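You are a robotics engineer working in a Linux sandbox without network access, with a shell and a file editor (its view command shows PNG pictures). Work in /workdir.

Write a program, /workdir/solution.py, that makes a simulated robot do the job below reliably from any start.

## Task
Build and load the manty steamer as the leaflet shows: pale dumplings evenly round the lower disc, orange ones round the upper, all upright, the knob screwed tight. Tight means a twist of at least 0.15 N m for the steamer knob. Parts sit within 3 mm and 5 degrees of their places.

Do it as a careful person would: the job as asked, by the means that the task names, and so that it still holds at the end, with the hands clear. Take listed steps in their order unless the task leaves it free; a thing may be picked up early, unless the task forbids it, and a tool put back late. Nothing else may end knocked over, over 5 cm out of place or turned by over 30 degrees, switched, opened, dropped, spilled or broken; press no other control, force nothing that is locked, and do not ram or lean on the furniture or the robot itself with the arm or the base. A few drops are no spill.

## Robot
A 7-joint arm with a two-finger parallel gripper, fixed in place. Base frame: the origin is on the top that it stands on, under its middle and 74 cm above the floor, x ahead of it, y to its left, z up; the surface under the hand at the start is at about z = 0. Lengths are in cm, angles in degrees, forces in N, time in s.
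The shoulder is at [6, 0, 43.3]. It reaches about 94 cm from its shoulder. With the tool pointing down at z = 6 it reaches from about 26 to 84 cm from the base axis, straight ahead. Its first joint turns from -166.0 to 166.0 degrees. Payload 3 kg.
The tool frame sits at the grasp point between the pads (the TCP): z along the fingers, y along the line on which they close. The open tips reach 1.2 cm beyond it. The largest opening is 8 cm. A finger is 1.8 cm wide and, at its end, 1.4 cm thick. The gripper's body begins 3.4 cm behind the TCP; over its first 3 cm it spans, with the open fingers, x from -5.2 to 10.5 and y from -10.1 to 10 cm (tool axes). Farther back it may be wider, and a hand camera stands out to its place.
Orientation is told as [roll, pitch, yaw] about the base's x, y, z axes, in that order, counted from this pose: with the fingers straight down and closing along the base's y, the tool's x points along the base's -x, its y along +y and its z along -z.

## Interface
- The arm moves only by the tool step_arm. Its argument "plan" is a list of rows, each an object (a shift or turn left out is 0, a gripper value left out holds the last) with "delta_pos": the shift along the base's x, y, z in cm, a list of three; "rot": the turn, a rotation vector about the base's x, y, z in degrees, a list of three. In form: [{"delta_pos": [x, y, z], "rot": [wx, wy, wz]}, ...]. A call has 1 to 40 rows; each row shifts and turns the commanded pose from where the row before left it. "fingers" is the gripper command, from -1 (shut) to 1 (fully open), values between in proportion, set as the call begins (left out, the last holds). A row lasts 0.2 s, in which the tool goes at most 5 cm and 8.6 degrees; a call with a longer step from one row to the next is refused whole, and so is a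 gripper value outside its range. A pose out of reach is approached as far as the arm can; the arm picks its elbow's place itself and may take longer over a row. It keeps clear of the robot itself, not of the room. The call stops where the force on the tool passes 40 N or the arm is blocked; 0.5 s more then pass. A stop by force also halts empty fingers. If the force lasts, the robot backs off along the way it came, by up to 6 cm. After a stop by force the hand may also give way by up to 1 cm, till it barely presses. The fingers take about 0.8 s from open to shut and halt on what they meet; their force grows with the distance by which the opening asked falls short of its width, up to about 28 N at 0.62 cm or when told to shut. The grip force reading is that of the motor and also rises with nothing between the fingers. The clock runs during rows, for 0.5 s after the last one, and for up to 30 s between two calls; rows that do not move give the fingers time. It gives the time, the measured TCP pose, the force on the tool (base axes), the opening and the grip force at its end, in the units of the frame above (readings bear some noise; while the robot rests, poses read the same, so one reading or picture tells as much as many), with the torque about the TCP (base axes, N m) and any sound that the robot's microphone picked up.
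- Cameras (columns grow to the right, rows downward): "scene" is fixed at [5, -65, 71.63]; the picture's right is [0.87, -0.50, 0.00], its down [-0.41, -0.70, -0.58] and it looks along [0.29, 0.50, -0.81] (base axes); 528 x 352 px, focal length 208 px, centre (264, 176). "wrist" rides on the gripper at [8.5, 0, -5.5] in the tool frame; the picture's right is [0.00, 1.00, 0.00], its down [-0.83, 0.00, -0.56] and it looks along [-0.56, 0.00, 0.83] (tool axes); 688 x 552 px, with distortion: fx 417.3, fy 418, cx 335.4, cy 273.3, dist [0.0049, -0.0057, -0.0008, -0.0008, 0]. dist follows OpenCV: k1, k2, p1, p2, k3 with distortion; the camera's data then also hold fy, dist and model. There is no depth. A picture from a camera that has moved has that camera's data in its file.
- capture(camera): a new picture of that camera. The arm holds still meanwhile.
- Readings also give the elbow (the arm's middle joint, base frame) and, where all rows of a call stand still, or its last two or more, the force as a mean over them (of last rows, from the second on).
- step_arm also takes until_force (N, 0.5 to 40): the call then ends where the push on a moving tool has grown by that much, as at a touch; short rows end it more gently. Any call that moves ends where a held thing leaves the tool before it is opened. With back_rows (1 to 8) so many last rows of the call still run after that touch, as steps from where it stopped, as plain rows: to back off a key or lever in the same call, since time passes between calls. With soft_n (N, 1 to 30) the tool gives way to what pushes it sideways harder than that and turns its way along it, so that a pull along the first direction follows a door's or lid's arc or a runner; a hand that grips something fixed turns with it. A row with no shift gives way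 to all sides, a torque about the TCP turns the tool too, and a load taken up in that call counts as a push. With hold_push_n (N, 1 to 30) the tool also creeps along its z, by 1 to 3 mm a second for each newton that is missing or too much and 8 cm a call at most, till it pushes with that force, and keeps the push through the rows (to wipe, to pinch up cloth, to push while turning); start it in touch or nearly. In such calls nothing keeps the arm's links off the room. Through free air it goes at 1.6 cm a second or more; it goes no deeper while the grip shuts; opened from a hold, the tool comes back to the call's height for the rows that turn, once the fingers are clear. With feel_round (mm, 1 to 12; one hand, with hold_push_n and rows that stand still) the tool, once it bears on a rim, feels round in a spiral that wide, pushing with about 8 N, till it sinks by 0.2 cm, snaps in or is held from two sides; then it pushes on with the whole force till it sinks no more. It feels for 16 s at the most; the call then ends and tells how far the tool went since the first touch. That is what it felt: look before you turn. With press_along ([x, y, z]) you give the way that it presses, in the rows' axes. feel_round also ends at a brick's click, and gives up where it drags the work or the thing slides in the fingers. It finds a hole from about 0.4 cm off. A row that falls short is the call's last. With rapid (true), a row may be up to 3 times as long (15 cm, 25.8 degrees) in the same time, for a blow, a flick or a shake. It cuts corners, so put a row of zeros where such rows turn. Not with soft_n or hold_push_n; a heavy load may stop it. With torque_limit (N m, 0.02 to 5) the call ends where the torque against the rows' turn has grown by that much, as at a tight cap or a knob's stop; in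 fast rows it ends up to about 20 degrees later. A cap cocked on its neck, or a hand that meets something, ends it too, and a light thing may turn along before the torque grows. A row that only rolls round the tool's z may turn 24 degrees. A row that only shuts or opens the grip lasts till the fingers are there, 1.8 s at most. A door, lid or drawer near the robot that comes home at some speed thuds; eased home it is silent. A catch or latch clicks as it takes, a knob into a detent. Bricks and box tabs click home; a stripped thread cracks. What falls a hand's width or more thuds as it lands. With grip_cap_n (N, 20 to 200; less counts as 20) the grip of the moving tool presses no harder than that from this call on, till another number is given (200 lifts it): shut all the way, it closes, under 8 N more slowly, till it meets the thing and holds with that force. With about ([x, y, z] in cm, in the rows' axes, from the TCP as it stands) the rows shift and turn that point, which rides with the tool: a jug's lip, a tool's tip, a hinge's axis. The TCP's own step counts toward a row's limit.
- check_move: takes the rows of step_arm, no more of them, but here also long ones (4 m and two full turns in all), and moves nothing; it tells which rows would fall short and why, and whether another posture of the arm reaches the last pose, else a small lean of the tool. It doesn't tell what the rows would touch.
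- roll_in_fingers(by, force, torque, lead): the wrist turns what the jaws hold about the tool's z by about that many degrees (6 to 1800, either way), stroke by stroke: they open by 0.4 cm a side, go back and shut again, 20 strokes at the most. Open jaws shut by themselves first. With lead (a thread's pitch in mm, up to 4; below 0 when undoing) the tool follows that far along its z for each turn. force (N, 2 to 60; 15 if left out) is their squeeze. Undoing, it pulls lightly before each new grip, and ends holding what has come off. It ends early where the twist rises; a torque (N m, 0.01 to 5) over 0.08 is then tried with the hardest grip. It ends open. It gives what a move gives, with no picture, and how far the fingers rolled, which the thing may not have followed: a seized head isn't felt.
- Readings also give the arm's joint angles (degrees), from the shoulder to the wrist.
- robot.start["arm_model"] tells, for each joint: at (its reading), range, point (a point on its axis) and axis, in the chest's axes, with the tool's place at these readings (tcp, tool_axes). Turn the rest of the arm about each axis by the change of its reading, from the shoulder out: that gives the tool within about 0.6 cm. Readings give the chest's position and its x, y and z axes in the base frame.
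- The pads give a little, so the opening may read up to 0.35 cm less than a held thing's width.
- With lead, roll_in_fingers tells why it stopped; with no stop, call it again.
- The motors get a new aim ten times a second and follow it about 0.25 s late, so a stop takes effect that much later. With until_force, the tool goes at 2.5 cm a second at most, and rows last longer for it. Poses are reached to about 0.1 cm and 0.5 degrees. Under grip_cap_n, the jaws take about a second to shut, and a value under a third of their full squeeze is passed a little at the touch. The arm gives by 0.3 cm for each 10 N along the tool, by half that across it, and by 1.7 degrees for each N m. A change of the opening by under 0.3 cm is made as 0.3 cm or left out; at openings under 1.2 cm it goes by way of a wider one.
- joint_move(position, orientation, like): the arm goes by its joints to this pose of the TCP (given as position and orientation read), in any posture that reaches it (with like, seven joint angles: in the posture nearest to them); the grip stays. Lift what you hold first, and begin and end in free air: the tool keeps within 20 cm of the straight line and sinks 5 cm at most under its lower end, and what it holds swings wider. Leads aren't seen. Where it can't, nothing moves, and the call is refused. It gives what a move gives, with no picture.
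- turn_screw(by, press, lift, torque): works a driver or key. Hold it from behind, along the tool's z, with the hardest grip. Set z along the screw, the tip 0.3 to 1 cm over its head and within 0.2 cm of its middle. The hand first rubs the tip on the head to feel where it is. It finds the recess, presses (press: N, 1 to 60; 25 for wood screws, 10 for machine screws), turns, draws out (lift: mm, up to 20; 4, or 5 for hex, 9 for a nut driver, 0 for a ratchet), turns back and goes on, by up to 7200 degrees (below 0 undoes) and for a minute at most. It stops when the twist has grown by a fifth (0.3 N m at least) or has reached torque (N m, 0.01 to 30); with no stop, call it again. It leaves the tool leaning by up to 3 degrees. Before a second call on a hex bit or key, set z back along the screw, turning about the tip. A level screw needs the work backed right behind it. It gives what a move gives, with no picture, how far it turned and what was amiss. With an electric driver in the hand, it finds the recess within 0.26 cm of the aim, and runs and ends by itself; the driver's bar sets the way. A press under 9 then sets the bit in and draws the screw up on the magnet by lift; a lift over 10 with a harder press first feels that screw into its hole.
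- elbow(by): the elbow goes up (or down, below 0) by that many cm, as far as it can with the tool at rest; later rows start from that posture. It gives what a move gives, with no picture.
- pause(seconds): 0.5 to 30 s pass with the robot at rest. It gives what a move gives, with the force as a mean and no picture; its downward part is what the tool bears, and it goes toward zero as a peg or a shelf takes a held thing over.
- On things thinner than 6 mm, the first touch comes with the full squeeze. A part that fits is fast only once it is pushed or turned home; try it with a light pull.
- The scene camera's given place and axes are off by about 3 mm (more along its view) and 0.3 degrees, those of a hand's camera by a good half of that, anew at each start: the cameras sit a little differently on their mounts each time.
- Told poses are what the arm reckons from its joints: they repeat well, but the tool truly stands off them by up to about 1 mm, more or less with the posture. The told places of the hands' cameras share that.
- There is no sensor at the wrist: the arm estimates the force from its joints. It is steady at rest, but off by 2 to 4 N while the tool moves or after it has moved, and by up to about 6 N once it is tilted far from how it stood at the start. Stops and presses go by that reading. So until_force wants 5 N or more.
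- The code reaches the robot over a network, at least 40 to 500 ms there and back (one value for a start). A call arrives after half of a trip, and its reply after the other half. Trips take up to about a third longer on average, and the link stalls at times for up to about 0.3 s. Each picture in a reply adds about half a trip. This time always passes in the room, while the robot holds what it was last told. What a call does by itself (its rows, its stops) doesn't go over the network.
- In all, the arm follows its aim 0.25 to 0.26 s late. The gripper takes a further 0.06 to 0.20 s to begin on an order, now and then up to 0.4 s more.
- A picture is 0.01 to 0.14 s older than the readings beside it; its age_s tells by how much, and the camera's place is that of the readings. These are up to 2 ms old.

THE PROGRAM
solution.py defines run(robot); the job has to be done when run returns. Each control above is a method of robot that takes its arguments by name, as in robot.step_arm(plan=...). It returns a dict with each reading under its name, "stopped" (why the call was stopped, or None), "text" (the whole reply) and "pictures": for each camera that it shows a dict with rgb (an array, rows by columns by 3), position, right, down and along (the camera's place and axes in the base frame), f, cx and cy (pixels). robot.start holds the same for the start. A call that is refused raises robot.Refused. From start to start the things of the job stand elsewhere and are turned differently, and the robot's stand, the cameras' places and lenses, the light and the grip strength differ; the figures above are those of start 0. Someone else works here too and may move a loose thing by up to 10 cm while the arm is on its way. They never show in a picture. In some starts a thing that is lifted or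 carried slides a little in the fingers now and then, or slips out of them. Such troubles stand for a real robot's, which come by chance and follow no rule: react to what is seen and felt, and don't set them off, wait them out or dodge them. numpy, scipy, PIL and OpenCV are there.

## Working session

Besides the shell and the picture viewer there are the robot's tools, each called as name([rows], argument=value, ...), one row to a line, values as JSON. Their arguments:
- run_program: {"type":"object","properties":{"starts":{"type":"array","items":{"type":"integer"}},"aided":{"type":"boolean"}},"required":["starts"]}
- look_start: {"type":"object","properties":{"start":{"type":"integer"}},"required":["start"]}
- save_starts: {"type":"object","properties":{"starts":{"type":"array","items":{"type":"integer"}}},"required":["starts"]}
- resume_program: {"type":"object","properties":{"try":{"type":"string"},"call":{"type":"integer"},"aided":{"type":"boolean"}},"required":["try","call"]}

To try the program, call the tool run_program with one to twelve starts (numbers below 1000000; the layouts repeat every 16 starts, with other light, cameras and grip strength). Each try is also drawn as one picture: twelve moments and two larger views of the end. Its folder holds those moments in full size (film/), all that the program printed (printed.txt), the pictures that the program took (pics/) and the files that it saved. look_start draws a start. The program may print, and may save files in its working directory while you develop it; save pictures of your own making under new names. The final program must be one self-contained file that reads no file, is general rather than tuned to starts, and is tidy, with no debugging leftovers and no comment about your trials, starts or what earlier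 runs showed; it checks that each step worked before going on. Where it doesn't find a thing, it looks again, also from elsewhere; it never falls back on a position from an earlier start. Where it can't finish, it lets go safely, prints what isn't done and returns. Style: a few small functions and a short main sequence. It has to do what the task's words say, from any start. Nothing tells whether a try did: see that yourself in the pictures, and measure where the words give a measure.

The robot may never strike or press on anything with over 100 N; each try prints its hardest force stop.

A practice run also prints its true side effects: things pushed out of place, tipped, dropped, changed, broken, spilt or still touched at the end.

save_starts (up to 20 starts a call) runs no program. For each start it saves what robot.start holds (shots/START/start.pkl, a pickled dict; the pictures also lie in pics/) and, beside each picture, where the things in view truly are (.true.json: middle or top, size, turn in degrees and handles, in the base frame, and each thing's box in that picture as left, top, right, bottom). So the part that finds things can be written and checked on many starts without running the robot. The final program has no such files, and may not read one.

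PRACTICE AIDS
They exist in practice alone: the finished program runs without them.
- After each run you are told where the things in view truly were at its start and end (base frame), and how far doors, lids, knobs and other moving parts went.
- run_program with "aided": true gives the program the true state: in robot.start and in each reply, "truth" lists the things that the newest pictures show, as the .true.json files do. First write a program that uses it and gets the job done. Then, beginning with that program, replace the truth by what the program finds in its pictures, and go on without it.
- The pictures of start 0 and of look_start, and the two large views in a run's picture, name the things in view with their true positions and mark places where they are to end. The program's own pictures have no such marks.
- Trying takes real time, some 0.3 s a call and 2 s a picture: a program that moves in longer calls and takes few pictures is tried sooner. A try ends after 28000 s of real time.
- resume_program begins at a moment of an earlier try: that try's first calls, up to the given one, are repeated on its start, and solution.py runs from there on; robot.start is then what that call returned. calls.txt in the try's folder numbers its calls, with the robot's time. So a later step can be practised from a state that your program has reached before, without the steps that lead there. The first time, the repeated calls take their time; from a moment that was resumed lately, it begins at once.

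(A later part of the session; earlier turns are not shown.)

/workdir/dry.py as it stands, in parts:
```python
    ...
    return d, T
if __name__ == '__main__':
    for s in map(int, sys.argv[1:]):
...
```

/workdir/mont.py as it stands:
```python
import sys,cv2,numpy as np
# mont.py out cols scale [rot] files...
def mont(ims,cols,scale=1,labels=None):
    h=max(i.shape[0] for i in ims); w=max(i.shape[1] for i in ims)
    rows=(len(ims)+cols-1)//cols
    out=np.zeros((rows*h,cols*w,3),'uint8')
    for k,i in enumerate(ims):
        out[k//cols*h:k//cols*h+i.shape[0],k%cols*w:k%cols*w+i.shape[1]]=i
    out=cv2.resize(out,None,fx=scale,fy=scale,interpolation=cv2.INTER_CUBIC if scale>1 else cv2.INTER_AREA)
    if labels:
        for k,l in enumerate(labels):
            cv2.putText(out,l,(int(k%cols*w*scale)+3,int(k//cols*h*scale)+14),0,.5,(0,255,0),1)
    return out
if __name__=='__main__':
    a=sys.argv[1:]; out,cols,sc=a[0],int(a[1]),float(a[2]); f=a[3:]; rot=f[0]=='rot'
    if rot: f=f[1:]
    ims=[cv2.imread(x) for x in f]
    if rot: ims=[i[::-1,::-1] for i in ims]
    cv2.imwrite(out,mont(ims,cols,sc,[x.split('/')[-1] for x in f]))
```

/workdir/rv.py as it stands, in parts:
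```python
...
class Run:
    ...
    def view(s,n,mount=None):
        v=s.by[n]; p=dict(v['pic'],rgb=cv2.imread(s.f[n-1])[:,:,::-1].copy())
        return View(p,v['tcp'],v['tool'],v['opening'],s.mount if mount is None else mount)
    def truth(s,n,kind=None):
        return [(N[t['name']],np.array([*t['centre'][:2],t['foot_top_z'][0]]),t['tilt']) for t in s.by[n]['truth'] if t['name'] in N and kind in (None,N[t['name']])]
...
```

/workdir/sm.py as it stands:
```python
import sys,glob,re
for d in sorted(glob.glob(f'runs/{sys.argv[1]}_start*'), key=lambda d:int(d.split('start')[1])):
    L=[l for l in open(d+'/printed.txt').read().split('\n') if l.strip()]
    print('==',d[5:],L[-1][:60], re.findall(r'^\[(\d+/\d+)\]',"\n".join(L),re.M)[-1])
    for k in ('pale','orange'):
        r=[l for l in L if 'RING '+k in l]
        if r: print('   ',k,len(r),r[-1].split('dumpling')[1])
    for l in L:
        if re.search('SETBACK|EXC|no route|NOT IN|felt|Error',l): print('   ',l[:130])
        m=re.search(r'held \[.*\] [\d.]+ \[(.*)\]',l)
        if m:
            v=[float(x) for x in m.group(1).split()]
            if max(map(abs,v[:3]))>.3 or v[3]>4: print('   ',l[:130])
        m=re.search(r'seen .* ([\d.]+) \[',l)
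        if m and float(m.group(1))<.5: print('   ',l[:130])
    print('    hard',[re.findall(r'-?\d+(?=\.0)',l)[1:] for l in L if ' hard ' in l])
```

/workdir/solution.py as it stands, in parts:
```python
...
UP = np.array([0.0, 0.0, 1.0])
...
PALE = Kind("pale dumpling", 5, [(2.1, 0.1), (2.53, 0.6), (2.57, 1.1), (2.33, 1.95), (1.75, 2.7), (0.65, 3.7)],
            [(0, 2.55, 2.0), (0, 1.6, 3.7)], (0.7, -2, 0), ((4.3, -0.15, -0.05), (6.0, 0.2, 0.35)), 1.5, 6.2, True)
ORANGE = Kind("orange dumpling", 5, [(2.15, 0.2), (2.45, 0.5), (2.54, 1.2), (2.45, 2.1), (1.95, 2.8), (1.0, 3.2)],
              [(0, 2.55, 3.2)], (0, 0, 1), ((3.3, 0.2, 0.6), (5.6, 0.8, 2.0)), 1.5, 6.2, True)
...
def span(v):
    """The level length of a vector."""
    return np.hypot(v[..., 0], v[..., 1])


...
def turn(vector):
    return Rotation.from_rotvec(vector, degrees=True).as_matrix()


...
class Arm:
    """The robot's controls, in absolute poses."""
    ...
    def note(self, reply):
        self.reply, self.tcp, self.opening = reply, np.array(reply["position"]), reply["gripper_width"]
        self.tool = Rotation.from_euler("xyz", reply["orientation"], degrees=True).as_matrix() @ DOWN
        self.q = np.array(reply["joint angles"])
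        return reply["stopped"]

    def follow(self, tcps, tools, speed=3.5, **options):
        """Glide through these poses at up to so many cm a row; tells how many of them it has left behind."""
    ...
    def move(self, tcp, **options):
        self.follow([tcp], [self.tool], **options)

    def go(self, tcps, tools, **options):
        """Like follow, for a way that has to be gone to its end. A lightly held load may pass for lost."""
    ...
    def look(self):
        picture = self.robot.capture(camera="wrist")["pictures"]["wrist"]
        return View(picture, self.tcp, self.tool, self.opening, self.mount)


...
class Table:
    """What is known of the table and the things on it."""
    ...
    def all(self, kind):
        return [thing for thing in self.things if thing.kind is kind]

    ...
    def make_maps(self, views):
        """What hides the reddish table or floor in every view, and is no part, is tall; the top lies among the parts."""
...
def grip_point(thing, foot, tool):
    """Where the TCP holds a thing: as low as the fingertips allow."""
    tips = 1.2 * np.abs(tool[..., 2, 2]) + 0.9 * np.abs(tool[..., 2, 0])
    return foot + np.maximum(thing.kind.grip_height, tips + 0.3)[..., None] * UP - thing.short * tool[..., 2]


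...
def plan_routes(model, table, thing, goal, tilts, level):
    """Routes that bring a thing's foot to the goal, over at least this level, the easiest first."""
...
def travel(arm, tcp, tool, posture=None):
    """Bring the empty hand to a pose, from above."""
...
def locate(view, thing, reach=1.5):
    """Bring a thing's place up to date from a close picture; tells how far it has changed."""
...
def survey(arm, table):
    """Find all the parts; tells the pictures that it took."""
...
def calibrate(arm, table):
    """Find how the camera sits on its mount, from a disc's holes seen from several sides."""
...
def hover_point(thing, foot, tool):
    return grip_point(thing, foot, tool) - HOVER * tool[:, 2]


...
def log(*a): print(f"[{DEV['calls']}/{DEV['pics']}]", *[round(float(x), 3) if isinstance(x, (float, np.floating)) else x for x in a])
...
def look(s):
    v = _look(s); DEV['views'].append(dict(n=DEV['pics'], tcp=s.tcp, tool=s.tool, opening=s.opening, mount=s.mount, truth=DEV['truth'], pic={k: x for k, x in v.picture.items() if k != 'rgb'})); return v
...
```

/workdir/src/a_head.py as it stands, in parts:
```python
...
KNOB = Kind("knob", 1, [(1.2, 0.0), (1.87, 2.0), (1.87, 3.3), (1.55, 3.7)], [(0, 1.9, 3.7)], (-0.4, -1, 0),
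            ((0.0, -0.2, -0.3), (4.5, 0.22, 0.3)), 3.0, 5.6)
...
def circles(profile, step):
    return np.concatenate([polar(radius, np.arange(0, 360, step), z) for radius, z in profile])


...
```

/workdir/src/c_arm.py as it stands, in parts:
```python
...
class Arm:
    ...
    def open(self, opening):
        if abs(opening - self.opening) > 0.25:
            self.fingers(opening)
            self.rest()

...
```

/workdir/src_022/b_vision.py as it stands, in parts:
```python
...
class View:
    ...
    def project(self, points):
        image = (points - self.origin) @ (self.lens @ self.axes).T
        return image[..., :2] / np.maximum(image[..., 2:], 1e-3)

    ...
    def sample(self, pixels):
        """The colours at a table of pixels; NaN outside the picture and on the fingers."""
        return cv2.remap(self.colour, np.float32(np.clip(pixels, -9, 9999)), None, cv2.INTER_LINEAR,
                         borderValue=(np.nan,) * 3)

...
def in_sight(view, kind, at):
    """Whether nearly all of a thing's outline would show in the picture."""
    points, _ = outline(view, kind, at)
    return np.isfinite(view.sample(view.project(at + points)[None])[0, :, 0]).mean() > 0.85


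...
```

```bash
cd /workdir; python sm.py 036
```

```text
== 036_start0 The steamer is built and loaded, and its knob is tight. 908/88
    pale 7  [0.05 0.07 0.03 0.03 0.07] [0.07, 0.1, 0.06, 0.09, 0.09]
    orange 8  [0.06 0.07 0.1  0.07 0.1 ] [0.09, 0.05, 0.18, 0.07, 0.04]
    [338/38] SETBACK stopped in row 7: the held thing left the tool; the commanded pose is now the measured one
    hard [['-8', '-32'], ['-11', '-35']]
== 036_start1 Not done: knob tight 1888/538
    pale 7  [0.07 0.1  0.08 0.06 0.03] [0.1, 0.14, 0.13, 0.07, 0.06]
    orange 12  [0.07 0.13 0.17 0.15 0.03] [0.06, 0.07, 0.13, 0.1, 0.07]
    [185/29]   seen pale dumpling 0.238 [ 24.59 -21.2    1.2 ] err [-5.31 -0.8   0.  ] [0. 9.]
    [185/29] SETBACK the pale dumpling is not where it was
    [951/93]      held [-0.1  -0.29  0.  ] 0.329 [  0.14   0.57  -1.06   4.   -22.  ]
    [954/93]    felt -0.20 F [-0.5, -1.6, 1.8] M [0.05, 0.07, -0.02] w 3.67 g 26.0 [ -19   22    0  133    0   24 -101]
    [962/94] SETBACK the knob isn't on the rod
    [1041/131] SETBACK a knob is nowhere to be seen
    [1118/168] SETBACK a knob is nowhere to be seen
    [1195/205] SETBACK a knob is nowhere to be seen
    [1272/242] SETBACK a knob is nowhere to be seen
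    [1349/279] SETBACK a knob is nowhere to be seen
    [1426/316] SETBACK a knob is nowhere to be seen
    [1503/353] SETBACK a knob is nowhere to be seen
    [1580/390] SETBACK a knob is nowhere to be seen
    [1657/427] SETBACK a knob is nowhere to be seen
    [1734/464] SETBACK a knob is nowhere to be seen
    [1811/501] SETBACK a knob is nowhere to be seen
    [1888/538] SETBACK a knob is nowhere to be seen
    hard []
== 036_start3 The steamer is built and loaded, and its knob is tight. 761/66
    pale 6  [0.2  0.08 0.14 0.09 0.1 ] [0.23, 0.12, 0.17, 0.07, 0.12]
    orange 6  [0.01 0.04 0.14 0.08 0.18] [0.07, 0.11, 0.1, 0.05, 0.12]
    hard [['-30', '-24'], ['-41', '-40']]
== 036_start4 The steamer is built and loaded, and its knob is tight. 795/80
    pale 7  [0.05 0.08 0.06 0.01 0.09] [0.12, 0.08, 0.12, 0.02, 0.06]
    orange 6  [0.14 0.18 0.07 0.08 0.07] [0.09, 0.11, 0.12, 0.04, 0.08]
    [100/23] SETBACK the fingers began to press
    hard [['46', '-42'], ['36', '-54']]
== 036_start5 The steamer is built and loaded, and its knob is tight. 1073/120
    pale 7  [0.11 0.01 0.06 0.11 0.09] [0.03, 0.04, 0.06, 0.16, 0.16]
    orange 10  [0.09 0.17 0.1  0.07 0.08] [0.1, 0.11, 0.16, 0.03, 0.08]
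    [198/31] SETBACK the fingers began to press
    [686/77]      held [-0.28 -0.44  0.  ] 0.303 [  0.02   0.24  -1.47  19.   -52.  ]
    [688/77]    felt 0.37 F [1.0, 1.6, 1.4] M [-0.1, 0.16, 0.04] w 3.67 g 28.3 [-28  22   9 131  -7  26 -81]
    [690/77]    felt 0.43 F [-2.4, -0.2, 0.2] M [-0.11, 0.0, -0.04] w 3.65 g 27.8 [-29  22   9 132  -7  24 -81]
    [692/77]    felt 0.38 F [-2.0, 1.1, 1.7] M [-0.03, 0.03, -0.02] w 3.65 g 28.1 [-29  22  10 131  -6  25 -81]
    [694/77]    felt 0.40 F [-1.5, 1.2, 1.5] M [0.08, 0.2, 0.0] w 3.65 g 27.6 [-29  22   9 133  -6  23 -81]
    [696/77]    felt 0.42 F [-2.0, 1.5, 2.9] M [0.08, 0.16, 0.04] w 3.65 g 27.9 [-29  21   9 134  -7  21 -80]
    [698/77]    felt 0.48 F [1.7, -7.5, 2.6] M [-0.03, -0.06, -0.04] w 3.67 g 28.2 [-29  21   8 134  -7  20 -79]
    [698/77] SETBACK the knob won't go down the rod
    [816/95] SETBACK the fingers began to press
    hard [['-16', '-145'], ['-32', '-162']]
== 036_start6 The steamer is built and loaded, and its knob is tight. 845/84
    pale 7  [0.15 0.1  0.16 0.05 0.13] [0.18, 0.06, 0.18, 0.02, 0.1]
    orange 7  [0.05 0.11 0.15 0.07 0.21] [0.06, 0.12, 0.02, 0.19, 0.09]
    [184/29]   seen pale dumpling 0.208 [ 23.68 -24.38   1.2 ] err [-7.92  1.62  0.  ] [ 0. 11.]
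    [184/29] SETBACK the pale dumpling is not where it was
    [714/79]    felt -0.02 F [-1.0, 0.6, -0.5] M [0.19, -0.05, -0.07] w 3.63 g 43.9 [-27  24   6 128  -6  26  36]
    hard [['-5', '-76'], ['-14', '-86']]
== 036_start8 The steamer is built and loaded, and its knob is tight. 1054/95
    pale 6  [0.05 0.09 0.11 0.12 0.12] [0.16, 0.07, 0.22, 0.2, 0.1]
    orange 12  [0.21 0.06 0.04 0.03 0.06] [0.11, 0.06, 0.12, 0.04, 0.07]
    [520/52] SETBACK the orange dumpling didn't come along
    hard [['-20', '-88'], ['-32', '-103']]
== 036_start9 The steamer is built and loaded, and its knob is tight. 975/102
    pale 8  [0.19 0.15 0.09 0.07 0.05] [0.2, 0.17, 0.16, 0.1, 0.12]
    orange 8  [0.12 0.07 0.18 0.09 0.07] [0.03, 0.11, 0.2, 0.07, 0.06]
    [134/26]   seen pale dumpling 0.305 [29.27 19.87  1.2 ] err [-5.23  6.07  0.  ] [   0. -151.]
    [134/26] SETBACK the pale dumpling is not where it was
    [196/41] SETBACK the pale dumpling didn't come along
    [557/78]      held [-0.09 -0.71  0.  ] 0.298 [-0.03  0.02 -0.33  0.   90.  ]
    hard [['52', '-34'], ['52', '-35']]
```

```bash
cd /workdir; grep -h "JAW EVENT" runs/036*/printed.txt runs/027*/printed.txt | cut -c1-150; f(){ echo "-- $1"; grep -v "^$" runs/$1/printed.txt | awk -F'[[/]' -v a=$2 -v b=$3 '$2+0>=a && $2+0<=b' | grep -v "seen disc\|found\|seen .* 0\.[6-9]" | sed 's/; the commanded.*//; s/ dumpling//' | cut -c1-150; }; f 036_start0 300 400; f 036_start8 490 700;  f 036_start9 170 240; f 036_start5 698 760
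```

```text
[100/23]      JAW EVENT 5.3 (5.02, 0.6) (5.01, 0.2) (4.36, 2.6)
[198/31]      JAW EVENT 5.29 (5.02, 0.3) (5.02, 0.6) (4.16, 9.3)
[816/95]      JAW EVENT 5.29 (5.05, 1.8) (5.05, 1.4) (4.21, 9.5)
[437/47]      JAW EVENT 5.29 (5.02, 0.8) (5.02, 1.0) (4.57, 3.4) (4.1, 9.3)
[377/43]      JAW EVENT 5.29 (5.0, 0.1) (5.0, 1.0) (4.29, 0.1)
-- 036_start0
[301/34]      holds 0.967 4.75
[302/35]      held [ 0.05 -0.    0.  ] 0.448 [  0.02   0.03  -0.     0.   -14.  ]
[315/36]   seen pale 0.587 [ 52.42 -24.81   2.55] err [-0.08 -0.01  0.05] [ 0. 54.]
[315/36] RING pale [0.03 0.04 0.03 0.07 0.07] [0.09, 0.07, 0.06, 0.1, 0.09]
[318/36] route disc [ 80.38 -30.99   0.  ] [ 52.82 -18.65   7.8 ] t50 h-142>-105 l20 c8 0.0
[337/38]       > step_arm stopped in row 7: the held thing left the tool
[338/38] SETBACK stopped in row 7: the held thing left the tool
[376/52]   seen pale 0.59 [ 52.44 -24.82   2.55] err [-0.06 -0.02  0.05] [ 0. 54.]
[376/52] RING pale [0.05 0.07 0.03 0.03 0.07] [0.07, 0.1, 0.06, 0.09, 0.09]
[379/52] route disc [ 78.91 -32.23   0.  ] [ 52.85 -18.66   7.8 ] t50 h-142>-105 l20 c8 0.0
[400/55] in hand [-0.07 -0.06  0.6 ] [-0. -0.  1.] [ 52.8 -18.7  15.9   0.   -7. ]
-- 036_start8
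[493/51] RING orange [ 0.05  0.07 31.04  0.07 36.98] [0.12, 0.04, 0.06]
[496/51] route orange [ 66.49 -51.07   1.2 ] [ 46.59 -18.95   8.15] t-10 h-60>15 l12 c15 0.0
[513/52]      jaw 5.34 (5.03, 0.1) (5.03, 0.0) (4.76, 0.0) (4.76, 0.2)
[520/52]      holds 0.05 4.76
[520/52] SETBACK the orange didn't come along
[526/52]      holds 0.083 4.76
[563/66] RING orange [23.7   0.05  0.04  0.04 36.73] [0.06, 0.12, 0.04]
[566/66] route orange [ 60.57 -45.65   1.2 ] [ 46.56 -18.94   8.15] t-10 h-22>15 l12 c12 0.0
[581/67]       > step_arm stopped in row 1: the held thing left the tool
[583/67]      jaw 5.3 (4.99, 0.2) (4.99, 0.0) (4.72, 1.1) (4.72, 0.7)
[590/67]      holds 0.85 4.72
[597/67]      holds 0.917 4.72
[598/68]      held [0.14 0.   0.  ] 0.425 [   0.19    0.06    0.02    0.   -179.  ]
[611/69] RING orange [ 0.26  0.03  0.07  0.04 36.75] [0.19, 0.06, 0.12, 0.04]
[614/69] route orange [ 46.77 -18.78   8.15] [ 46.55 -18.92   8.15] t-10 h8>15 l12 c11 0.0
[629/70]       > step_arm stopped in row 1: the held thing left the tool
[631/70]      jaw 5.3 (4.99, 0.3) (4.99, 0.7) (4.76, 0.3) (4.76, 1.1)
[638/70]      holds 1.0 4.76
[645/70]      holds 1.167 4.76
[646/71]      held [ 0.15 -0.04  0.  ] 0.397 [   0.25   -0.03   -0.08    0.   -172.  ]
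[659/72] RING orange [ 0.26  0.07  0.06  0.03 36.72] [0.17, 0.06, 0.12, 0.04]
[662/72] route orange [ 46.8  -18.87   8.15] [ 46.56 -18.95   8.15] t-10 h8>15 l12 c11 0.0
[677/73]       > step_arm stopped in row 1: the held thing left the tool
[679/73]      jaw 5.3 (4.99, 0.5) (5.03, 1.3) (4.76, 1.4) (4.76, 1.2)
[686/73]      holds 1.3 4.76
[693/73]      holds 1.233 4.76
[694/74]      held [-0.03  0.15  0.  ] 0.366 [   0.14    0.05   -0.03    0.   -164.  ]
-- 036_start9
[172/40] route pale [34.57 13.85  1.2 ] [46.61 26.35  2.55] t-10 h-128>-8 l8 c21 0.0
[187/41]       > step_arm stopped in row 1: the held thing left the tool
[189/41]      jaw 5.36 (5.09, 0.5) (5.09, 0.7) (4.9, 1.3) (4.93, 0.5)
[196/41]      holds 0.067 4.91
[196/41] SETBACK the pale didn't come along
[202/41]      holds 0.117 4.91
[239/55] RING pale [25.6  16.89 31.98 24.44  0.04] [0.12]
-- 036_start5
[698/77]       > step_arm None ['the tool went since the first touch: [-0.39, -0.75, 0.04]']
[698/77]    felt 0.48 F [1.7, -7.5, 2.6] M [-0.03, -0.06, -0.04] w 3.67 g 28.2 [-29  21   8 134  -7  20 -79]
[698/77] SETBACK the knob won't go down the rod
[700/77]       > step_arm stopped in row 4: the force on the tool changed by as much as was asked
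[702/77]       > step_arm stopped in row 4: the force on the tool changed by as much as was asked
[704/77]       > step_arm stopped in row 5: the force on the tool changed by as much as was asked
[706/77]       > step_arm stopped in row 4: the force on the tool changed by as much as was asked
[708/77]       > step_arm stopped in row 5: the force on the tool changed by as much as was asked
[748/91] RING orange [0.27 0.09 0.14 0.08 0.3 ] [0.33, 0.1, 0.03, 0.16, 0.25]
[751/91] route orange [ 52.86 -11.98   8.15] [ 52.59 -11.93   8.15] t10 h120>120 l12 c19 0.0
```

```bash
cd /workdir; for r in $(grep -l TRY runs/*/printed.txt); do echo $r $(grep TRY $r | awk '{n[$3]++; e[$3]+=($5==1)} END{for(k in n) printf "%s:%d/%d ", k, e[k], n[k]}'); done; grep -h "TRY" runs/02[0-4]*/printed.txt | awk '$5==1' | cut -c1-130 | head -24; echo; grep -h " jaw " runs/036*/printed.txt | awk '{print $3,$4,$5,$6,$7,$8,$9,$10,$11,$12,$13}' | wc -l
```

```text
runs/023_start13/printed.txt A:0/8 B:2/8 C:2/8 D:1/8 E:0/8 F:0/8 G:0/8
runs/023_start2/printed.txt A:2/7 B:3/7 C:3/7 D:0/7 E:4/7 F:0/7 G:1/7
runs/023_start6/printed.txt A:0/6 B:3/6 C:0/6 D:0/6 E:0/6 F:0/6 G:0/6
runs/023_start7/printed.txt A:0/2 B:1/2 C:1/2 D:0/2 E:0/2 F:1/2 G:0/2
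runs/024_start2/printed.txt 4.55:0/4 4.75:0/5
runs/024_start6/printed.txt 4.55:0/2 4.75:0/3
runs/025_start10/printed.txt P:0/8 D:0/8 Q:2/8 R:0/8 S:0/8 T:0/8 U:0/8
runs/025_start2/printed.txt P:0/4 Q:0/4 D:0/4 R:0/4 S:2/4 T:0/4 U:1/4
runs/025_start7/printed.txt P:0/8 Q:3/8 D:2/8 R:0/8 S:2/8 T:0/8 U:0/8
[51/17] TRY C pale 1 (5.4, 0.0) (5.11, 0.0) (4.36, 2.8)
[55/18] TRY B pale 1 (4.46, 2.7) (4.79, 0.3) (4.79, 0.1) (4.79, 0.2)
[93/23] TRY C pale 1 (5.36, 0.0) (5.08, 0.1) (4.5, 2.5) (4.75, 1.2) (4.75, 1.2) (4.75, 0.8)
[116/26] TRY B oran 1 (4.1, 11.6)
[131/28] TRY D oran 1 (5.11, 0.1) (4.54, 3.1) (4.82, 0.6) (4.82, 0.7) (4.82, 0.4)
[54/18] TRY E pale 1 (4.32, 8.0)
[60/19] TRY B pale 1 (4.48, 12.9)
[76/21] TRY B pale 1 (4.19, 9.0)
[82/22] TRY E pale 1 (4.89, 0.1) (4.43, 10.4)
[92/23] TRY C pale 1 (5.37, 0.1) (5.08, 0.2) (4.19, 7.8)
[100/24] TRY C oran 1 (5.37, 0.1) (5.1, 1.0) (4.29, 9.9)
[106/25] TRY G oran 1 (5.4, 0.1) (5.1, 0.1) (4.24, 9.4)
[111/26] TRY A oran 1 (4.78, 3.2) (4.7, 1.7) (4.7, 1.8) (4.7, 1.2)
[117/27] TRY E oran 1 (4.35, 8.5)
[133/29] TRY B oran 1 (4.67, 16.5)
[139/30] TRY E oran 1 (4.35, 7.8)
[145/31] TRY A oran 1 (4.24, 9.5)
[151/32] TRY C oran 1 (5.37, 0.1) (5.1, 0.5) (4.32, 0.1)
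[51/17] TRY B pale 1 (4.62, 1.9) (4.59, 1.5) (4.59, 1.0) (4.59, 1.7)
[86/21] TRY B pale 1 (4.03, 10.4)
[102/23] TRY B oran 1 (4.59, 2.2) (4.59, 1.7) (4.59, 1.4) (4.59, 2.1)
[57/18] TRY B pale 1 (4.51, 3.1) (4.81, 0.6) (4.77, 0.9) (4.77, 0.8)
[63/19] TRY C pale 1 (5.4, 0.1) (5.11, 0.2) (4.55, 3.2) (4.62, 20.8)
[67/20] TRY F pale 1 (4.51, 1.3) (4.81, 0.7) (4.74, 0.5) (4.74, 0.8)

100
```

```bash
cd /workdir; g(){ echo "-- $1"; sed -n "$2,$3p" runs/$1/calls.txt | awk '{printf "%s:%.1f ", $1, $2-p; p=$2}'; echo; }; g 036_start4 92 101; g 036_start5 190 199; g 036_start5 808 817; g 027_start10 428 438; g 027_start7 369 378; python - <<'E'
import re,glob,numpy as np
R=[]
for f in glob.glob('/workdir/runs/036*/printed.txt')+glob.glob('/workdir/runs/027*/printed.txt'):
    L=open(f).read().split('\n')
    for i,l in enumerate(L):
        if ' jaw ' in l:
            p=[tuple(map(float,x)) for x in re.findall(r'\(([\d.]+), ([\d.]+)\)',l)]
            h=[float(x.split()[2]) for x in L[i+1:i+4] if 'holds' in x]
            R.append((p[0][0],(p[0][1]+p[1][1])/2,p[-1][0],(p[-1][1]+p[-2][1])/2,h[0] if h else np.nan,len(p)))
R=np.array(R); np.set_printoptions(precision=2,suppress=True)
print(len(R)); print(np.nanpercentile(R,[0,5,25,50,75,95,100],axis=0))
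print(R[np.argsort(R[:,4])[:8]])
E
```

```text
-- 036_start4
92:193.8 93:1.5 94:1.9 95:1.7 96:1.2 97:1.1 98:1.2 99:1.4 100:1.1 101:2.6 
-- 036_start5
190:284.5 191:1.2 192:1.0 193:1.3 194:0.8 195:0.8 196:1.0 197:1.0 198:0.8 199:2.2 
-- 036_start5
808:1181.8 809:1.3 810:1.0 811:1.2 812:0.8 813:0.8 814:1.0 815:0.8 816:0.8 817:2.2 
-- 027_start10
428:743.5 429:1.4 430:1.2 431:1.5 432:1.0 433:1.0 434:1.3 435:1.5 436:1.0 437:1.0 438:2.4 
-- 027_start7
369:523.2 370:1.3 371:0.9 372:1.3 373:0.8 374:0.7 375:1.0 376:0.9 377:0.8 378:2.2 
146
[[4.98 0.   4.66 0.1  0.05 4.  ]
 [4.99 0.05 4.72 0.56 0.65 4.  ]
 [5.01 0.15 4.75 0.9  0.87 4.  ]
 [5.03 0.4  4.77 1.1  1.05 4.  ]
 [5.06 0.6  4.8  1.34 1.21 4.  ]
 [5.09 1.05 4.84 1.69 1.54 4.  ]
 [5.14 1.6  4.93 1.85 2.63 4.  ]]
[[5.03 0.05 4.76 0.1  0.05 4.  ]
 [5.09 0.6  4.93 0.9  0.07 4.  ]
 [5.08 0.05 4.8  0.7  0.5  4.  ]
 [5.05 0.1  4.78 0.75 0.55 4.  ]
 [5.1  0.5  4.83 1.45 0.62 4.  ]
 [5.07 0.05 4.8  1.2  0.63 4.  ]
 [5.04 0.   4.75 0.2  0.65 4.  ]
 [5.07 0.05 4.8  0.1  0.65 4.  ]]
```

```bash
cd /workdir; cat > exp7.py <<'E'
def _run(robot):
    arm, table = Arm(robot), Table()
    views = survey(arm, table); table.make_maps(views); calibrate(arm, table)
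    rng = np.random.default_rng(int(arm.tcp[0] * 1000) % 1000)
    def cmd(w, cap=20):
        arm.note(robot.r.step_arm(plan=[{}], fingers=w / 4 - 1, grip_cap_n=cap)); return (arm.opening, arm.reply['grasp_force'])
    def rest():
        arm.note(robot.r.step_arm(plan=[{}])); return (arm.opening, arm.reply['grasp_force'])
    V = dict(a=(5.22, .21, 20), b=(5.22, .16, 20), c=(5.22, .21, 200), d=(5.33, .21, 20), e=(5.41, .21, 20), f=(5.33, .16, 20))
    for thing in table.all(PALE) + table.all(ORANGE):
        if not 24 < span(thing.at) < 82: continue
        route = next(plan_routes(arm.model, table, thing, thing.at + [.1, 0, 0], (-20, -10, 0, 10, 20, 30, 40), 5), None)
        if route is None: continue
        tool0 = route.tools[0]
        try:
            arm.open(6.2)
            travel(arm, hover_point(thing, thing.at, tool0), tool0, route.posture)
            need, events = True, 0
            for k in np.concatenate([rng.permutation(list(V)) for _ in range(5)]):
                if need:
                    arm.go(hover_point(thing, thing.at, tool0), tool0)
                    locate(arm.look(), thing)
                tool = turn(rng.uniform(-8, 8) * UP) @ tool0
                grip = grip_point(thing, thing.at, tool) + rng.normal(0, .03, 3)
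                arm.follow([grip], [tool], speed=1.5)
                brim, less, cap = V[k]
                r = [cmd(brim, cap)]
                for _ in range(2):
                    before = arm.opening
                    r.append(cmd(before - less, cap))
                    need = r[-1][1] > 3 or r[-1][0] < before - .42
                    if need: break
                    r.append(rest())
                    need = r[-1][1] > 3 or r[-1][0] < before - .42
                    if need: break
                r.append(cmd(6.2 if need else 5.9))
                log('TRY', k, thing.kind.name[:4], int(need), *r)
                events += need
            arm.go(hover_point(thing, thing.at, tool0), tool0)
            log('EVENTS', thing.kind.name, thing.at, events)
        except Setback as e:
            log('SETBACK', e); arm.open(6.2); arm.move(arm.tcp - 7 * arm.tool[:, 2])
E
cat src/[a-z]_*.py exp7.py > solution.py
```

```text
(no output)
```

run_program(starts=[5,4,7], aided=true)

```text
start 5: the program ran to its end; ended at 1675 s after 1575 calls; force stops 0; side effects: none; picture: runs/037_start5/film.png
truly, at the start (base frame, cm): steamer stand middle [55.7, -17.4, 7.4], turned -31.0 degrees; steamer disc middle [41.1, 9.3, 2.8], turned -55.0 degrees; meat dumpling middle [19.3, -6.8, 3.1], turned -45.0 degrees; meat dumpling middle [25.3, -13.0, 3.1], turned 5.0 degrees; meat dumpling middle [31.7, -18.9, 3.1], turned 55.0 degrees; meat dumpling middle [27.4, -4.8, 3.1], turned 105.0 degrees; meat dumpling middle [33.5, -10.9, 3.1], turned 155.0 degrees; steamer disc middle [80.7, -29.1, 2.8], turned -52.0 degrees; pumpkin dumpling middle [56.9, -44.3, 2.8], turned -56.0 degrees; pumpkin dumpling middle [61.6, -51.5, 2.8], turned -6.0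 degrees; pumpkin dumpling middle [66.7, -58.5, 2.8], turned 44.0 degrees; pumpkin dumpling middle [65.2, -43.8, 2.8], turned 94.0 degrees; pumpkin dumpling middle [70.0, -51.1, 2.8], turned 144.0 degrees; steamer knob middle [41.8, -29.1, 1.9], turned -73.0 degrees; meat dumpling board middle [27.8, -10.4, 0.6], turned -45.0 degrees
truly, at the end (base frame, cm): steamer stand middle [55.7, -17.4, 7.4], turned -31.0 degrees; steamer disc middle [41.1, 9.3, 2.8], turned -55.0 degrees; meat dumpling middle [19.3, -6.8, 3.1], turned -45.0 degrees; meat dumpling middle [25.4, -13.0, 3.1], turned 4.0 degrees; meat dumpling middle [31.8, -18.9, 3.1], turned 55.0 degrees; meat dumpling middle [27.4, -4.8, 3.1], turned 104.0 degrees; meat dumpling middle [33.5, -11.0, 3.1], turned 155.0 degrees; steamer disc middle [80.7, -29.1, 2.8], turned -52.0 degrees; pumpkin dumpling middle [57.0, -44.2, 2.8], turned -54.0 degrees; pumpkin dumpling middle [61.6, -51.5, 2.8], turned -8.0 degrees; pumpkin dumpling middle [66.7, -58.5, 2.8], turned 44.0 degrees; pumpkin dumpling middle [65.3, -43.9, 2.8], turned 100.0 degrees; pumpkin dumpling middle [70.0, -51.1, 2.8], turned 144.0 degrees; steamer knob middle [41.8, -29.1, 1.9], turned -73.0 degrees; pumpkin dumpling board middle [64.5, -49.5, 0.6], turned -56.0 degrees

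start 4: the program ran to its end; ended at 2259 s after 1571 calls; force stops 0; side effects: none; picture: runs/037_start4/film.png
truly, at the start (base frame, cm): steamer stand middle [48.1, 21.7, 7.4], turned -2.0 degrees; steamer disc middle [26.6, 35.2, 2.8], turned 7.0 degrees; meat dumpling middle [23.0, -0.2, 3.1], turned -5.0 degrees; meat dumpling middle [31.5, -1.1, 3.1], turned 45.0 degrees; meat dumpling middle [40.2, -1.5, 3.1], turned 95.0 degrees; meat dumpling middle [27.8, 6.6, 3.1], turned 145.0 degrees; meat dumpling middle [36.5, 5.7, 3.1], turned -165.0 degrees; steamer disc middle [78.9, 36.9, 2.8], turned -4.0 degrees; pumpkin dumpling middle [68.8, 9.6, 2.8], turned -16.0 degrees; pumpkin dumpling middle [77.0, 7.0, 2.8], turned 34.0 degrees; pumpkin dumpling middle [85.4, 4.8, 2.8], turned 84.0 degrees; pumpkin dumpling middle [74.9, 15.2, 2.8], turned 134.0 degrees; pumpkin dumpling middle [83.3, 12.7, 2.8], turned -176.0 degrees; steamer knob middle [54.0, 6.1, 1.9], turned -30.0 degrees; meat dumpling board middle [31.8, 2.5, 0.6], turned -5.0 degrees; pumpkin dumpling board middle [78.0, 10.4, 0.6], turned -16.0 degrees
truly, at the end (base frame, cm): steamer stand middle [48.1, 21.7, 7.4], turned -2.0 degrees; steamer disc middle [26.6, 35.2, 2.8], turned 7.0 degrees; meat dumpling middle [23.0, -0.2, 3.1], turned -5.0 degrees; meat dumpling middle [31.4, -1.1, 3.1], turned 46.0 degrees; meat dumpling middle [40.1, -1.6, 3.1], turned 96.0 degrees; meat dumpling middle [27.9, 6.6, 3.1], turned 144.0 degrees; meat dumpling middle [36.5, 5.7, 3.1], turned -163.0 degrees; steamer disc middle [78.9, 36.9, 2.8], turned -4.0 degrees; pumpkin dumpling middle [68.9, 9.6, 2.8], turned -12.0 degrees; pumpkin dumpling middle [76.9, 7.0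, 2.8], turned 29.0 degrees; pumpkin dumpling middle [85.4, 4.8, 2.8], turned 84.0 degrees; pumpkin dumpling middle [75.0, 15.2, 2.8], turned 138.0 degrees; pumpkin dumpling middle [83.3, 12.7, 2.8], turned -176.0 degrees; steamer knob middle [54.0, 6.1, 1.9], turned -30.0 degrees; pumpkin dumpling board middle [78.0, 10.5, 0.6], turned -16.0 degrees; meat dumpling board middle [31.8, 2.5, 0.6], turned -5.0 degrees

start 7: the program ran to its end; ended at 1890 s after 1806 calls; force stops 0; side effects: none; picture: runs/037_start7/film.png
truly, at the start (base frame, cm): steamer stand middle [41.2, -3.6, 7.4], turned -140.0 degrees; steamer disc middle [68.3, 2.5, 2.8], turned -134.0 degrees; meat dumpling middle [56.9, 27.6, 3.1], turned -148.0 degrees; meat dumpling middle [49.5, 23.2, 3.1], turned -98.0 degrees; meat dumpling middle [42.3, 18.4, 3.1], turned -48.0 degrees; meat dumpling middle [57.0, 19.3, 3.1], turned 2.0 degrees; meat dumpling middle [49.6, 14.8, 3.1], turned 52.0 degrees; steamer disc middle [34.2, -27.9, 2.8], turned -135.0 degrees; pumpkin dumpling middle [14.5, -14.8, 2.8], turned -133.0 degrees; pumpkin dumpling middle [8.6, -21.0, 2.8], turned -83.0 degrees; pumpkin dumpling middle [2.9, -27.6, 2.8], turned -33.0 degrees; pumpkin dumpling middle [16.9, -22.7, 2.8], turned 17.0 degrees; pumpkin dumpling middle [10.9, -29.1, 2.8], turned 67.0 degrees; steamer knob middle [27.5, 9.1, 1.9], turned -148.0 degrees; steamer leaflet middle [65.2, -32.2, 13.3], turned -134.0 degrees; meat dumpling board middle [51.4, 20.2, 0.6], turned -148.0 degrees
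truly, at the end (base frame, cm): steamer stand middle [41.2, -3.6, 7.4], turned -140.0 degrees; steamer disc middle [68.3, 2.5, 2.8], turned -134.0 degrees; meat dumpling middle [56.9, 27.6, 3.1], turned -149.0 degrees; meat dumpling middle [49.5, 23.2, 3.1], turned -98.0 degrees; meat dumpling middle [42.3, 18.3, 3.1], turned -49.0 degrees; meat dumpling middle [57.7, 21.3, 3.1], turned 6.0 degrees; meat dumpling middle [49.6, 14.8, 3.1], turned 52.0 degrees; steamer disc middle [34.2, -27.9, 2.8], turned -135.0 degrees; pumpkin dumpling middle [14.5, -14.8, 2.8], turned -133.0 degrees; pumpkin dumpling middle [8.6, -21.0, 2.8], turned -83.0 degrees; pumpkin dumpling middle [3.1, -27.8, 2.8], turned -41.0 degrees; pumpkin dumpling middle [16.7, -22.9, 2.8], turned 10.0 degrees; pumpkin dumpling middle [10.8, -29.1, 2.8], turned 66.0 degrees; steamer knob middle [27.5, 9.1, 1.9], turned -148.0 degrees; pumpkin dumpling board middle [11.2, -23.4, 0.6], turned -133.0 degrees
```

```bash
cd /workdir; cat > t30.py <<'E'
import re,glob,sys,numpy as np
from collections import defaultdict
D=defaultdict(list)
for f in sorted(glob.glob(f'/workdir/runs/{sys.argv[1]}*/printed.txt')):
    ev=[]
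    for l in open(f):
        if ' TRY ' in l:
            w=l.split(); p=[tuple(map(float,x)) for x in re.findall(r'\(([\d.]+), ([\d.]+)\)',l)]
            D[w[2]].append((int(w[4]),p))
        if 'EVENTS' in l: ev.append(l.split()[2][0]+l.split()[-1])
    print(f[14:26],ev)
for k in sorted(D):
    ok=[p for e,p in D[k] if not e]
    fin=np.array([p[-2][0] for p in ok]); first=np.array([p[0][0] for p in ok]); F=np.array([p[-2][1] for p in ok])
    print(k,len(D[k]),'events',sum(e for e,_ in D[k]),'brim',np.percentile(first,[5,50,95]).round(2),'final',np.percentile(fin,[5,25,50,75,95]).round(2),'F',F.mean().round(2))
for k in sorted(D):
    for e,p in [x for x in D[k] if x[0]][:3]: print(k,p)
E
python t30.py 037
```

```text
037_start4/p ['p0', 'p0', 'p1', 'p0', 'o2', 'o2', 'o0']
037_start5/p ['p1', 'p1', 'p2', 'p4', 'o3', 'o1', 'o1']
037_start7/p ['p5', 'p1', 'p4', 'p6', 'p6', 'o6', 'o3', 'o3']
a 110 events 13 brim [5.13 5.21 5.36] final [4.59 4.65 4.67 4.7  4.78] F 1.28
b 110 events 1 brim [5.13 5.22 5.38] final [5.13 5.18 5.21 5.25 5.37] F 0.09
c 110 events 16 brim [5.17 5.2  5.25] final [4.62 4.65 4.67 4.7  4.74] F 1.37
d 110 events 14 brim [5.29 5.33 5.37] final [4.73 4.75 4.77 4.78 4.85] F 0.93
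e 110 events 8 brim [5.37 5.4  5.51] final [4.78 4.81 4.85 4.86 4.94] F 0.81
f 110 events 0 brim [5.28 5.35 5.38] final [5.28 5.29 5.35 5.37 5.38] F 0.06
a [(5.23, 0.1), (4.93, 0.6), (4.93, 0.8), (4.15, 13.7), (6.23, 0.1)]
a [(5.21, 0.1), (4.93, 0.7), (4.93, 0.8), (4.26, 17.0), (6.17, 0.0)]
a [(5.18, 0.0), (4.91, 0.1), (4.91, 1.3), (4.21, 0.2), (6.21, 0.1)]
b [(5.14, 0.1), (4.74, 0.1), (4.29, 6.8), (6.25, 0.1)]
c [(5.2, 0.1), (4.91, 1.0), (4.91, 0.8), (4.22, 16.9), (6.21, 0.0)]
c [(5.19, 0.0), (4.91, 0.4), (4.9, 0.6), (4.04, 11.2), (6.19, 0.0)]
c [(5.16, 0.0), (4.89, 0.7), (4.89, 0.8), (4.02, 9.2), (6.16, 0.1)]
d [(5.3, 0.0), (5.02, 0.8), (5.02, 0.1), (4.58, 3.6), (6.17, 0.0)]
d [(5.32, 0.2), (5.05, 0.5), (5.05, 0.4), (4.21, 9.7), (6.24, 0.0)]
d [(5.37, 0.0), (5.08, 0.0), (5.08, 0.1), (4.19, 8.2), (6.18, 0.1)]
e [(5.43, 0.0), (5.13, 0.1), (5.13, 0.0), (5.02, 0.2), (4.32, 9.8), (6.21, 0.0)]
e [(5.37, 0.1), (5.08, 0.7), (5.08, 0.3), (4.19, 8.2), (6.21, 0.1)]
e [(5.43, 0.0), (5.13, 0.1), (5.13, 0.0), (4.21, 7.9), (6.18, 0.1)]
```

```bash
cd /workdir; grep -n "limit at" runs/036*/printed.txt | cut -c1-200; grep -v "^$" runs/036_start5/printed.txt | awk -F'[[/]' '$2+0>=660 && $2+0<=690' | sed 's/; the commanded.*//' | cut -c1-160; grep -h -A1 "route knob" runs/036*/printed.txt | grep route | cut -c1-120; grep -h -B1 "     rod " runs/036*/printed.txt runs/027*/printed.txt | grep held | cut -c1-120; grep -h "KNOB \[" runs/036*/printed.txt | cut -c1-100 | awk 'NR%2' | head -14
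```

```text
runs/036_start5/printed.txt:168:[687/77]       > step_arm stopped in row 6: the force on the tool passed its limit at 42 N (the readings are from after the stop); the commanded pose is now the measure
[662/74] route knob [ 41.47 -29.15   1.2 ] [ 55.7  -17.39  14.8 ] t0 h45>68 l19 c1 0.0
[665/75]   seen disc 1.0 [ 55.67 -17.39   7.8 ] err [-0.03  0.01  5.6 ] [   0. -100.]
[671/76]   seen knob 0.559 [ 41.23 -29.44   1.2 ] err [-0.57 -0.34  1.2 ] [  0. -73.]
[686/77]      held [-0.28 -0.44  0.  ] 0.303 [  0.02   0.24  -1.47  19.   -52.  ]
[686/77]      rod [ 55.67 -17.39   0.  ] [ 55.7 -17.4   0.    0.  -31. ]
[687/77]       > step_arm stopped in row 6: the force on the tool passed its limit at 42 N (the readings are from after the stop)
[687/77]    down 1.11 F [0.4, 2.6, 2.7] M [-0.03, 0.15, 0.05] w 3.7 g 27.6 [-29  21   9 131  -7  26 -81]
[688/77]       > step_arm stopped in row 3: it sank and bears again, or is held from two sides
[688/77]    felt 0.37 F [1.0, 1.6, 1.4] M [-0.1, 0.16, 0.04] w 3.67 g 28.3 [-28  22   9 131  -7  26 -81]
[689/77]       > step_arm stopped in row 5: the force on the tool changed by as much as was asked
[689/77]    down 0.38 F [-0.1, 1.2, 0.9] M [0.01, 0.09, 0.03] w 3.67 g 28.2 [-28  22   9 131  -7  26 -81]
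[690/77]       > step_arm stopped in row 3: it sank and bears again, or is held from two sides
[690/77]    felt 0.43 F [-2.4, -0.2, 0.2] M [-0.11, 0.0, -0.04] w 3.65 g 27.8 [-29  22   9 132  -7  24 -81]
[754/80] route knob [ 41.42 -31.24   0.  ] [ 52.89 -18.63  14.8 ] t0 h82>105 l19 c1 0.0
[927/90] route knob [ 48.37 -31.59   1.2 ] [ 54.98 -16.14  14.8 ] t0 h68>82 l19 c2 0.0
[601/58] route knob [58.18  8.4   0.  ] [53.96 24.17 14.8 ] t0 h105>120 l19 c6 0.0
[640/72] route knob [54.    6.01  0.  ] [48.02 21.67 14.8 ] t0 h142>165 l19 c2 0.0
[662/74] route knob [ 41.47 -29.15   1.2 ] [ 55.7  -17.39  14.8 ] t0 h45>68 l19 c1 0.0
[900/112] route knob [ 41.26 -29.27   0.  ] [ 56.12 -17.01  14.8 ] t0 h-98>-75 l19 c1 0.0
[687/76] route knob [ 47.64 -36.15   0.  ] [ 56.6  -18.86  14.8 ] t0 h-75>-53 l19 c1 0.0
[894/87] route knob [ 38.97 -33.36   0.  ] [ 52.54 -17.23  14.8 ] t0 h-98>-75 l19 c1 0.0
[816/94] route knob [60.74  6.73  0.  ] [52.79 25.56 14.8 ] t0 h-30>-8 l19 c1 0.0
[778/83]      held [0.02 0.   0.  ] 0.773 [ 0.06 -0.01 -0.01  0.    2.  ]
[951/93]      held [-0.1  -0.29  0.  ] 0.329 [  0.14   0.57  -1.06   4.   -22.  ]
[625/61]      held [ 0.1  -0.11  0.  ] 0.718 [-0.01 -0.06 -0.09  1.    6.  ]
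[664/75]      held [-0.06 -0.02  0.  ] 0.765 [ 0.03 -0.03  0.01  0.   -8.  ]
[686/77]      held [-0.28 -0.44  0.  ] 0.303 [  0.02   0.24  -1.47  19.   -52.  ]
[924/115]      held [ 0.01 -0.04  0.  ] 0.597 [ -0.04   0.13   0.02   0.   -53.  ]
[711/79]      held [ 0.03 -0.11  0.  ] 0.716 [  0.16  -0.02   0.05   0.   -42.  ]
[918/90]      held [-0.01  0.01  0.  ] 0.733 [  0.04   0.    -0.04   0.   -52.  ]
[840/97]      held [-0.  0.  0.] 0.741 [-0.06  0.01  0.    1.   -7.  ]
[780/81]      held [0.01 0.02 0.  ] 0.695 [-0.01  0.04 -0.03  0.   17.  ]
[811/96]      held [-0.07  0.    0.  ] 0.73 [-0.07  0.07  0.01  1.   -7.  ]
[706/66]      held [ 0.06 -0.05  0.  ] 0.762 [ 0.05  0.03  0.03  0.   -8.  ]
[709/76]      held [0.07 0.02 0.  ] 0.756 [  -0.02    0.08   -0.02    0.   -140.  ]
[786/84] KNOB [ 0.22 -0.14  0.3 ] 0.653 [ 52.9 -18.7  14.2   0.    2. ]
[867/86] KNOB [-0.13  0.04  0.3 ] 0.706 [  52.8  -18.6   13.6    0.  -159. ]
[634/62] KNOB [0.24 0.06 0.3 ] 0.641 [54.  24.1 14.2  0.   6. ]
[718/64] KNOB [-0.14 -0.12  0.3 ] 0.718 [  54.    24.1   13.6    0.  -155. ]
[713/77] KNOB [ 0.11 -0.01  0.3 ] 0.782 [ 48.   21.7  13.9   0.  -88. ]
[932/116] KNOB [ 0.32 -0.09  0.3 ] 0.645 [ 56.1 -17.   14.2   0.  -53. ]
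[1023/118] KNOB [-0.08  0.02  0.3 ] 0.724 [ 56.1 -17.   13.6   0.  146. ]
[765/81] KNOB [ 0.03 -0.07  0.3 ] 0.752 [  56.7  -18.8   13.9    0.  -122. ]
[926/91] KNOB [ 0.26 -0.14  0.3 ] 0.785 [ 52.6 -17.3  14.2   0.  -52. ]
[1011/93] KNOB [-0.1   0.02  0.3 ] 0.732 [ 52.6 -17.2  13.6   0.  146. ]
[893/99] KNOB [0.02 0.02 0.3 ] 0.81 [ 52.8  25.6  13.9   0.  -88. ]
```

```bash
cd /workdir; cat t22.py | head -40; cat rv.py | head -30
```

```text
from rv import *
ims=[]
for a in sys.argv[1:]:
    d,ns=a.split(':'); R=Run('runs/'+d)
    for n in map(int,ns.split(',')):
        v=R.view(n); im=cv2.undistort(v.picture['rgb'],v.lens,np.array(v.picture['dist']))[:,:,::-1].copy()
        im[np.isnan(v.colour[...,0])]//=2
        for k,p,_ in R.truth(n):
            if np.linalg.norm(p-R.by[n]['tcp'])<13 and (p-v.origin)@v.axes[2]>3:
                for u in v.project(p+outline(v,k,p)[0]): cv2.circle(im,tuple(np.int32(u.round())),2,(0,255,0),-1)
        cv2.putText(im,f'{d} {n}',(5,25),0,.9,(255,255,0),2); ims.append(im)
cv2.imwrite('v/c.png',mont(ims,min(3,len(ims)) if len(ims)!=4 else 2,.7))
for n in R.by:
    pass
# load the views of a dev run
import pickle,glob,sys,time
exec(''.join(open(f).read() for f in sorted(glob.glob('src/[abcd]_*.py'))))
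from mont import mont
np.set_printoptions(precision=2,suppress=True,linewidth=170)
N={'steamer stand':STAND,'steamer disc':DISC,'meat dumpling':PALE,'pumpkin dumpling':ORANGE,'steamer knob':KNOB}
class Run:
    def __init__(s,d):
        s.d=d; s.V=pickle.load(open(d+'/views.pkl','rb')); s.f=sorted(glob.glob(d+'/pics/*wrist.png'),key=lambda x:int(x.split('/')[-1].split('_')[0]))
        s.f=s.f[len(s.f)-s.V[-1]['n']:]; s.by={v['n']:v for v in s.V}; s.mount=s.V[-1]['mount']
    def view(s,n,mount=None):
        v=s.by[n]; p=dict(v['pic'],rgb=cv2.imread(s.f[n-1])[:,:,::-1].copy())
        return View(p,v['tcp'],v['tool'],v['opening'],s.mount if mount is None else mount)
    def truth(s,n,kind=None):
        return [(N[t['name']],np.array([*t['centre'][:2],t['foot_top_z'][0]]),t['tilt']) for t in s.by[n]['truth'] if t['name'] in N and kind in (None,N[t['name']])]
def crop(v,k,a,txt,s=1.5,size=300):
    im=cv2.undistort(v.picture['rgb'],v.lens,np.array(v.picture['dist']))[:,:,::-1].copy(); p,_=outline(v,k,a); uv=v.project(a+p); c=uv.mean(0); r=max(np.ptp(uv,axis=0))*.5*s; h=size/2
    A=np.array([[h/r,0,h-c[0]*h/r],[0,h/r,h-c[1]*h/r]]); o=cv2.warpAffine(im,A,(size,size),flags=cv2.INTER_CUBIC)
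    for u in uv@A[:,:2].T+A[:,2]: cv2.circle(o,tuple(np.int32(u.round())),1,(0,255,0),-1)
    cv2.putText(o,txt,(2,12),0,.45,(255,255,0),1); return o
```

```bash
cd /workdir; cat > t31.py <<'E'
from rv import *
def surveys(R):
    ns=[v['n'] for v in R.V if abs(v['tcp'][2]-44)<1]
    out=[];cur=[]
    for n in ns:
        if cur and (n!=cur[-1]+1 or len(cur)==12): out.append(cur);cur=[]
        cur.append(n)
    return [c for c in out+[cur] if len(c)==12]
if __name__=='__main__':
  for d in sorted(glob.glob('runs/036_*')+glob.glob('runs/027_*')):
    R=Run(d); res=[]
    for S in surveys(R)[:3]:
        V=[R.view(n,np.zeros(6) if S[0]==1 else None) for n in S]
        T=[]
        for n in S:
            for k,p,t in R.truth(n):
                if k in (KNOB,PALE,ORANGE) and p[2]<1.5 and not any(span(p-q)<1 for _,q in T): T.append((k,p))
        for k,p in T:
            fr=[]
            for v in V:
                if not in_sight(v,k,p): continue
                red=v.sample(v.project(p*[1,1,0]+[0,0,1.2]+circles([(3.3,0.0)],10))[None])[0]@[0,1,-1]
                fr.append((red>.35).sum()/max(1,np.isfinite(red).sum()))
            fr=np.array(fr); bare=p[2]<.6
            if (bare and fr.min()<.6) or (not bare and fr.max()>.4): print(d[5:],S[0],k.name[:4],p,fr)
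E
python t31.py
```

```text
027_start13 32 oran [ 42.1 -38.1   0. ] [0.92 0.58 0.69 0.92 0.97]
027_start13 57 oran [ 42.1 -38.1   0. ] [0.92 0.53 0.69 0.92 1.  ]
```

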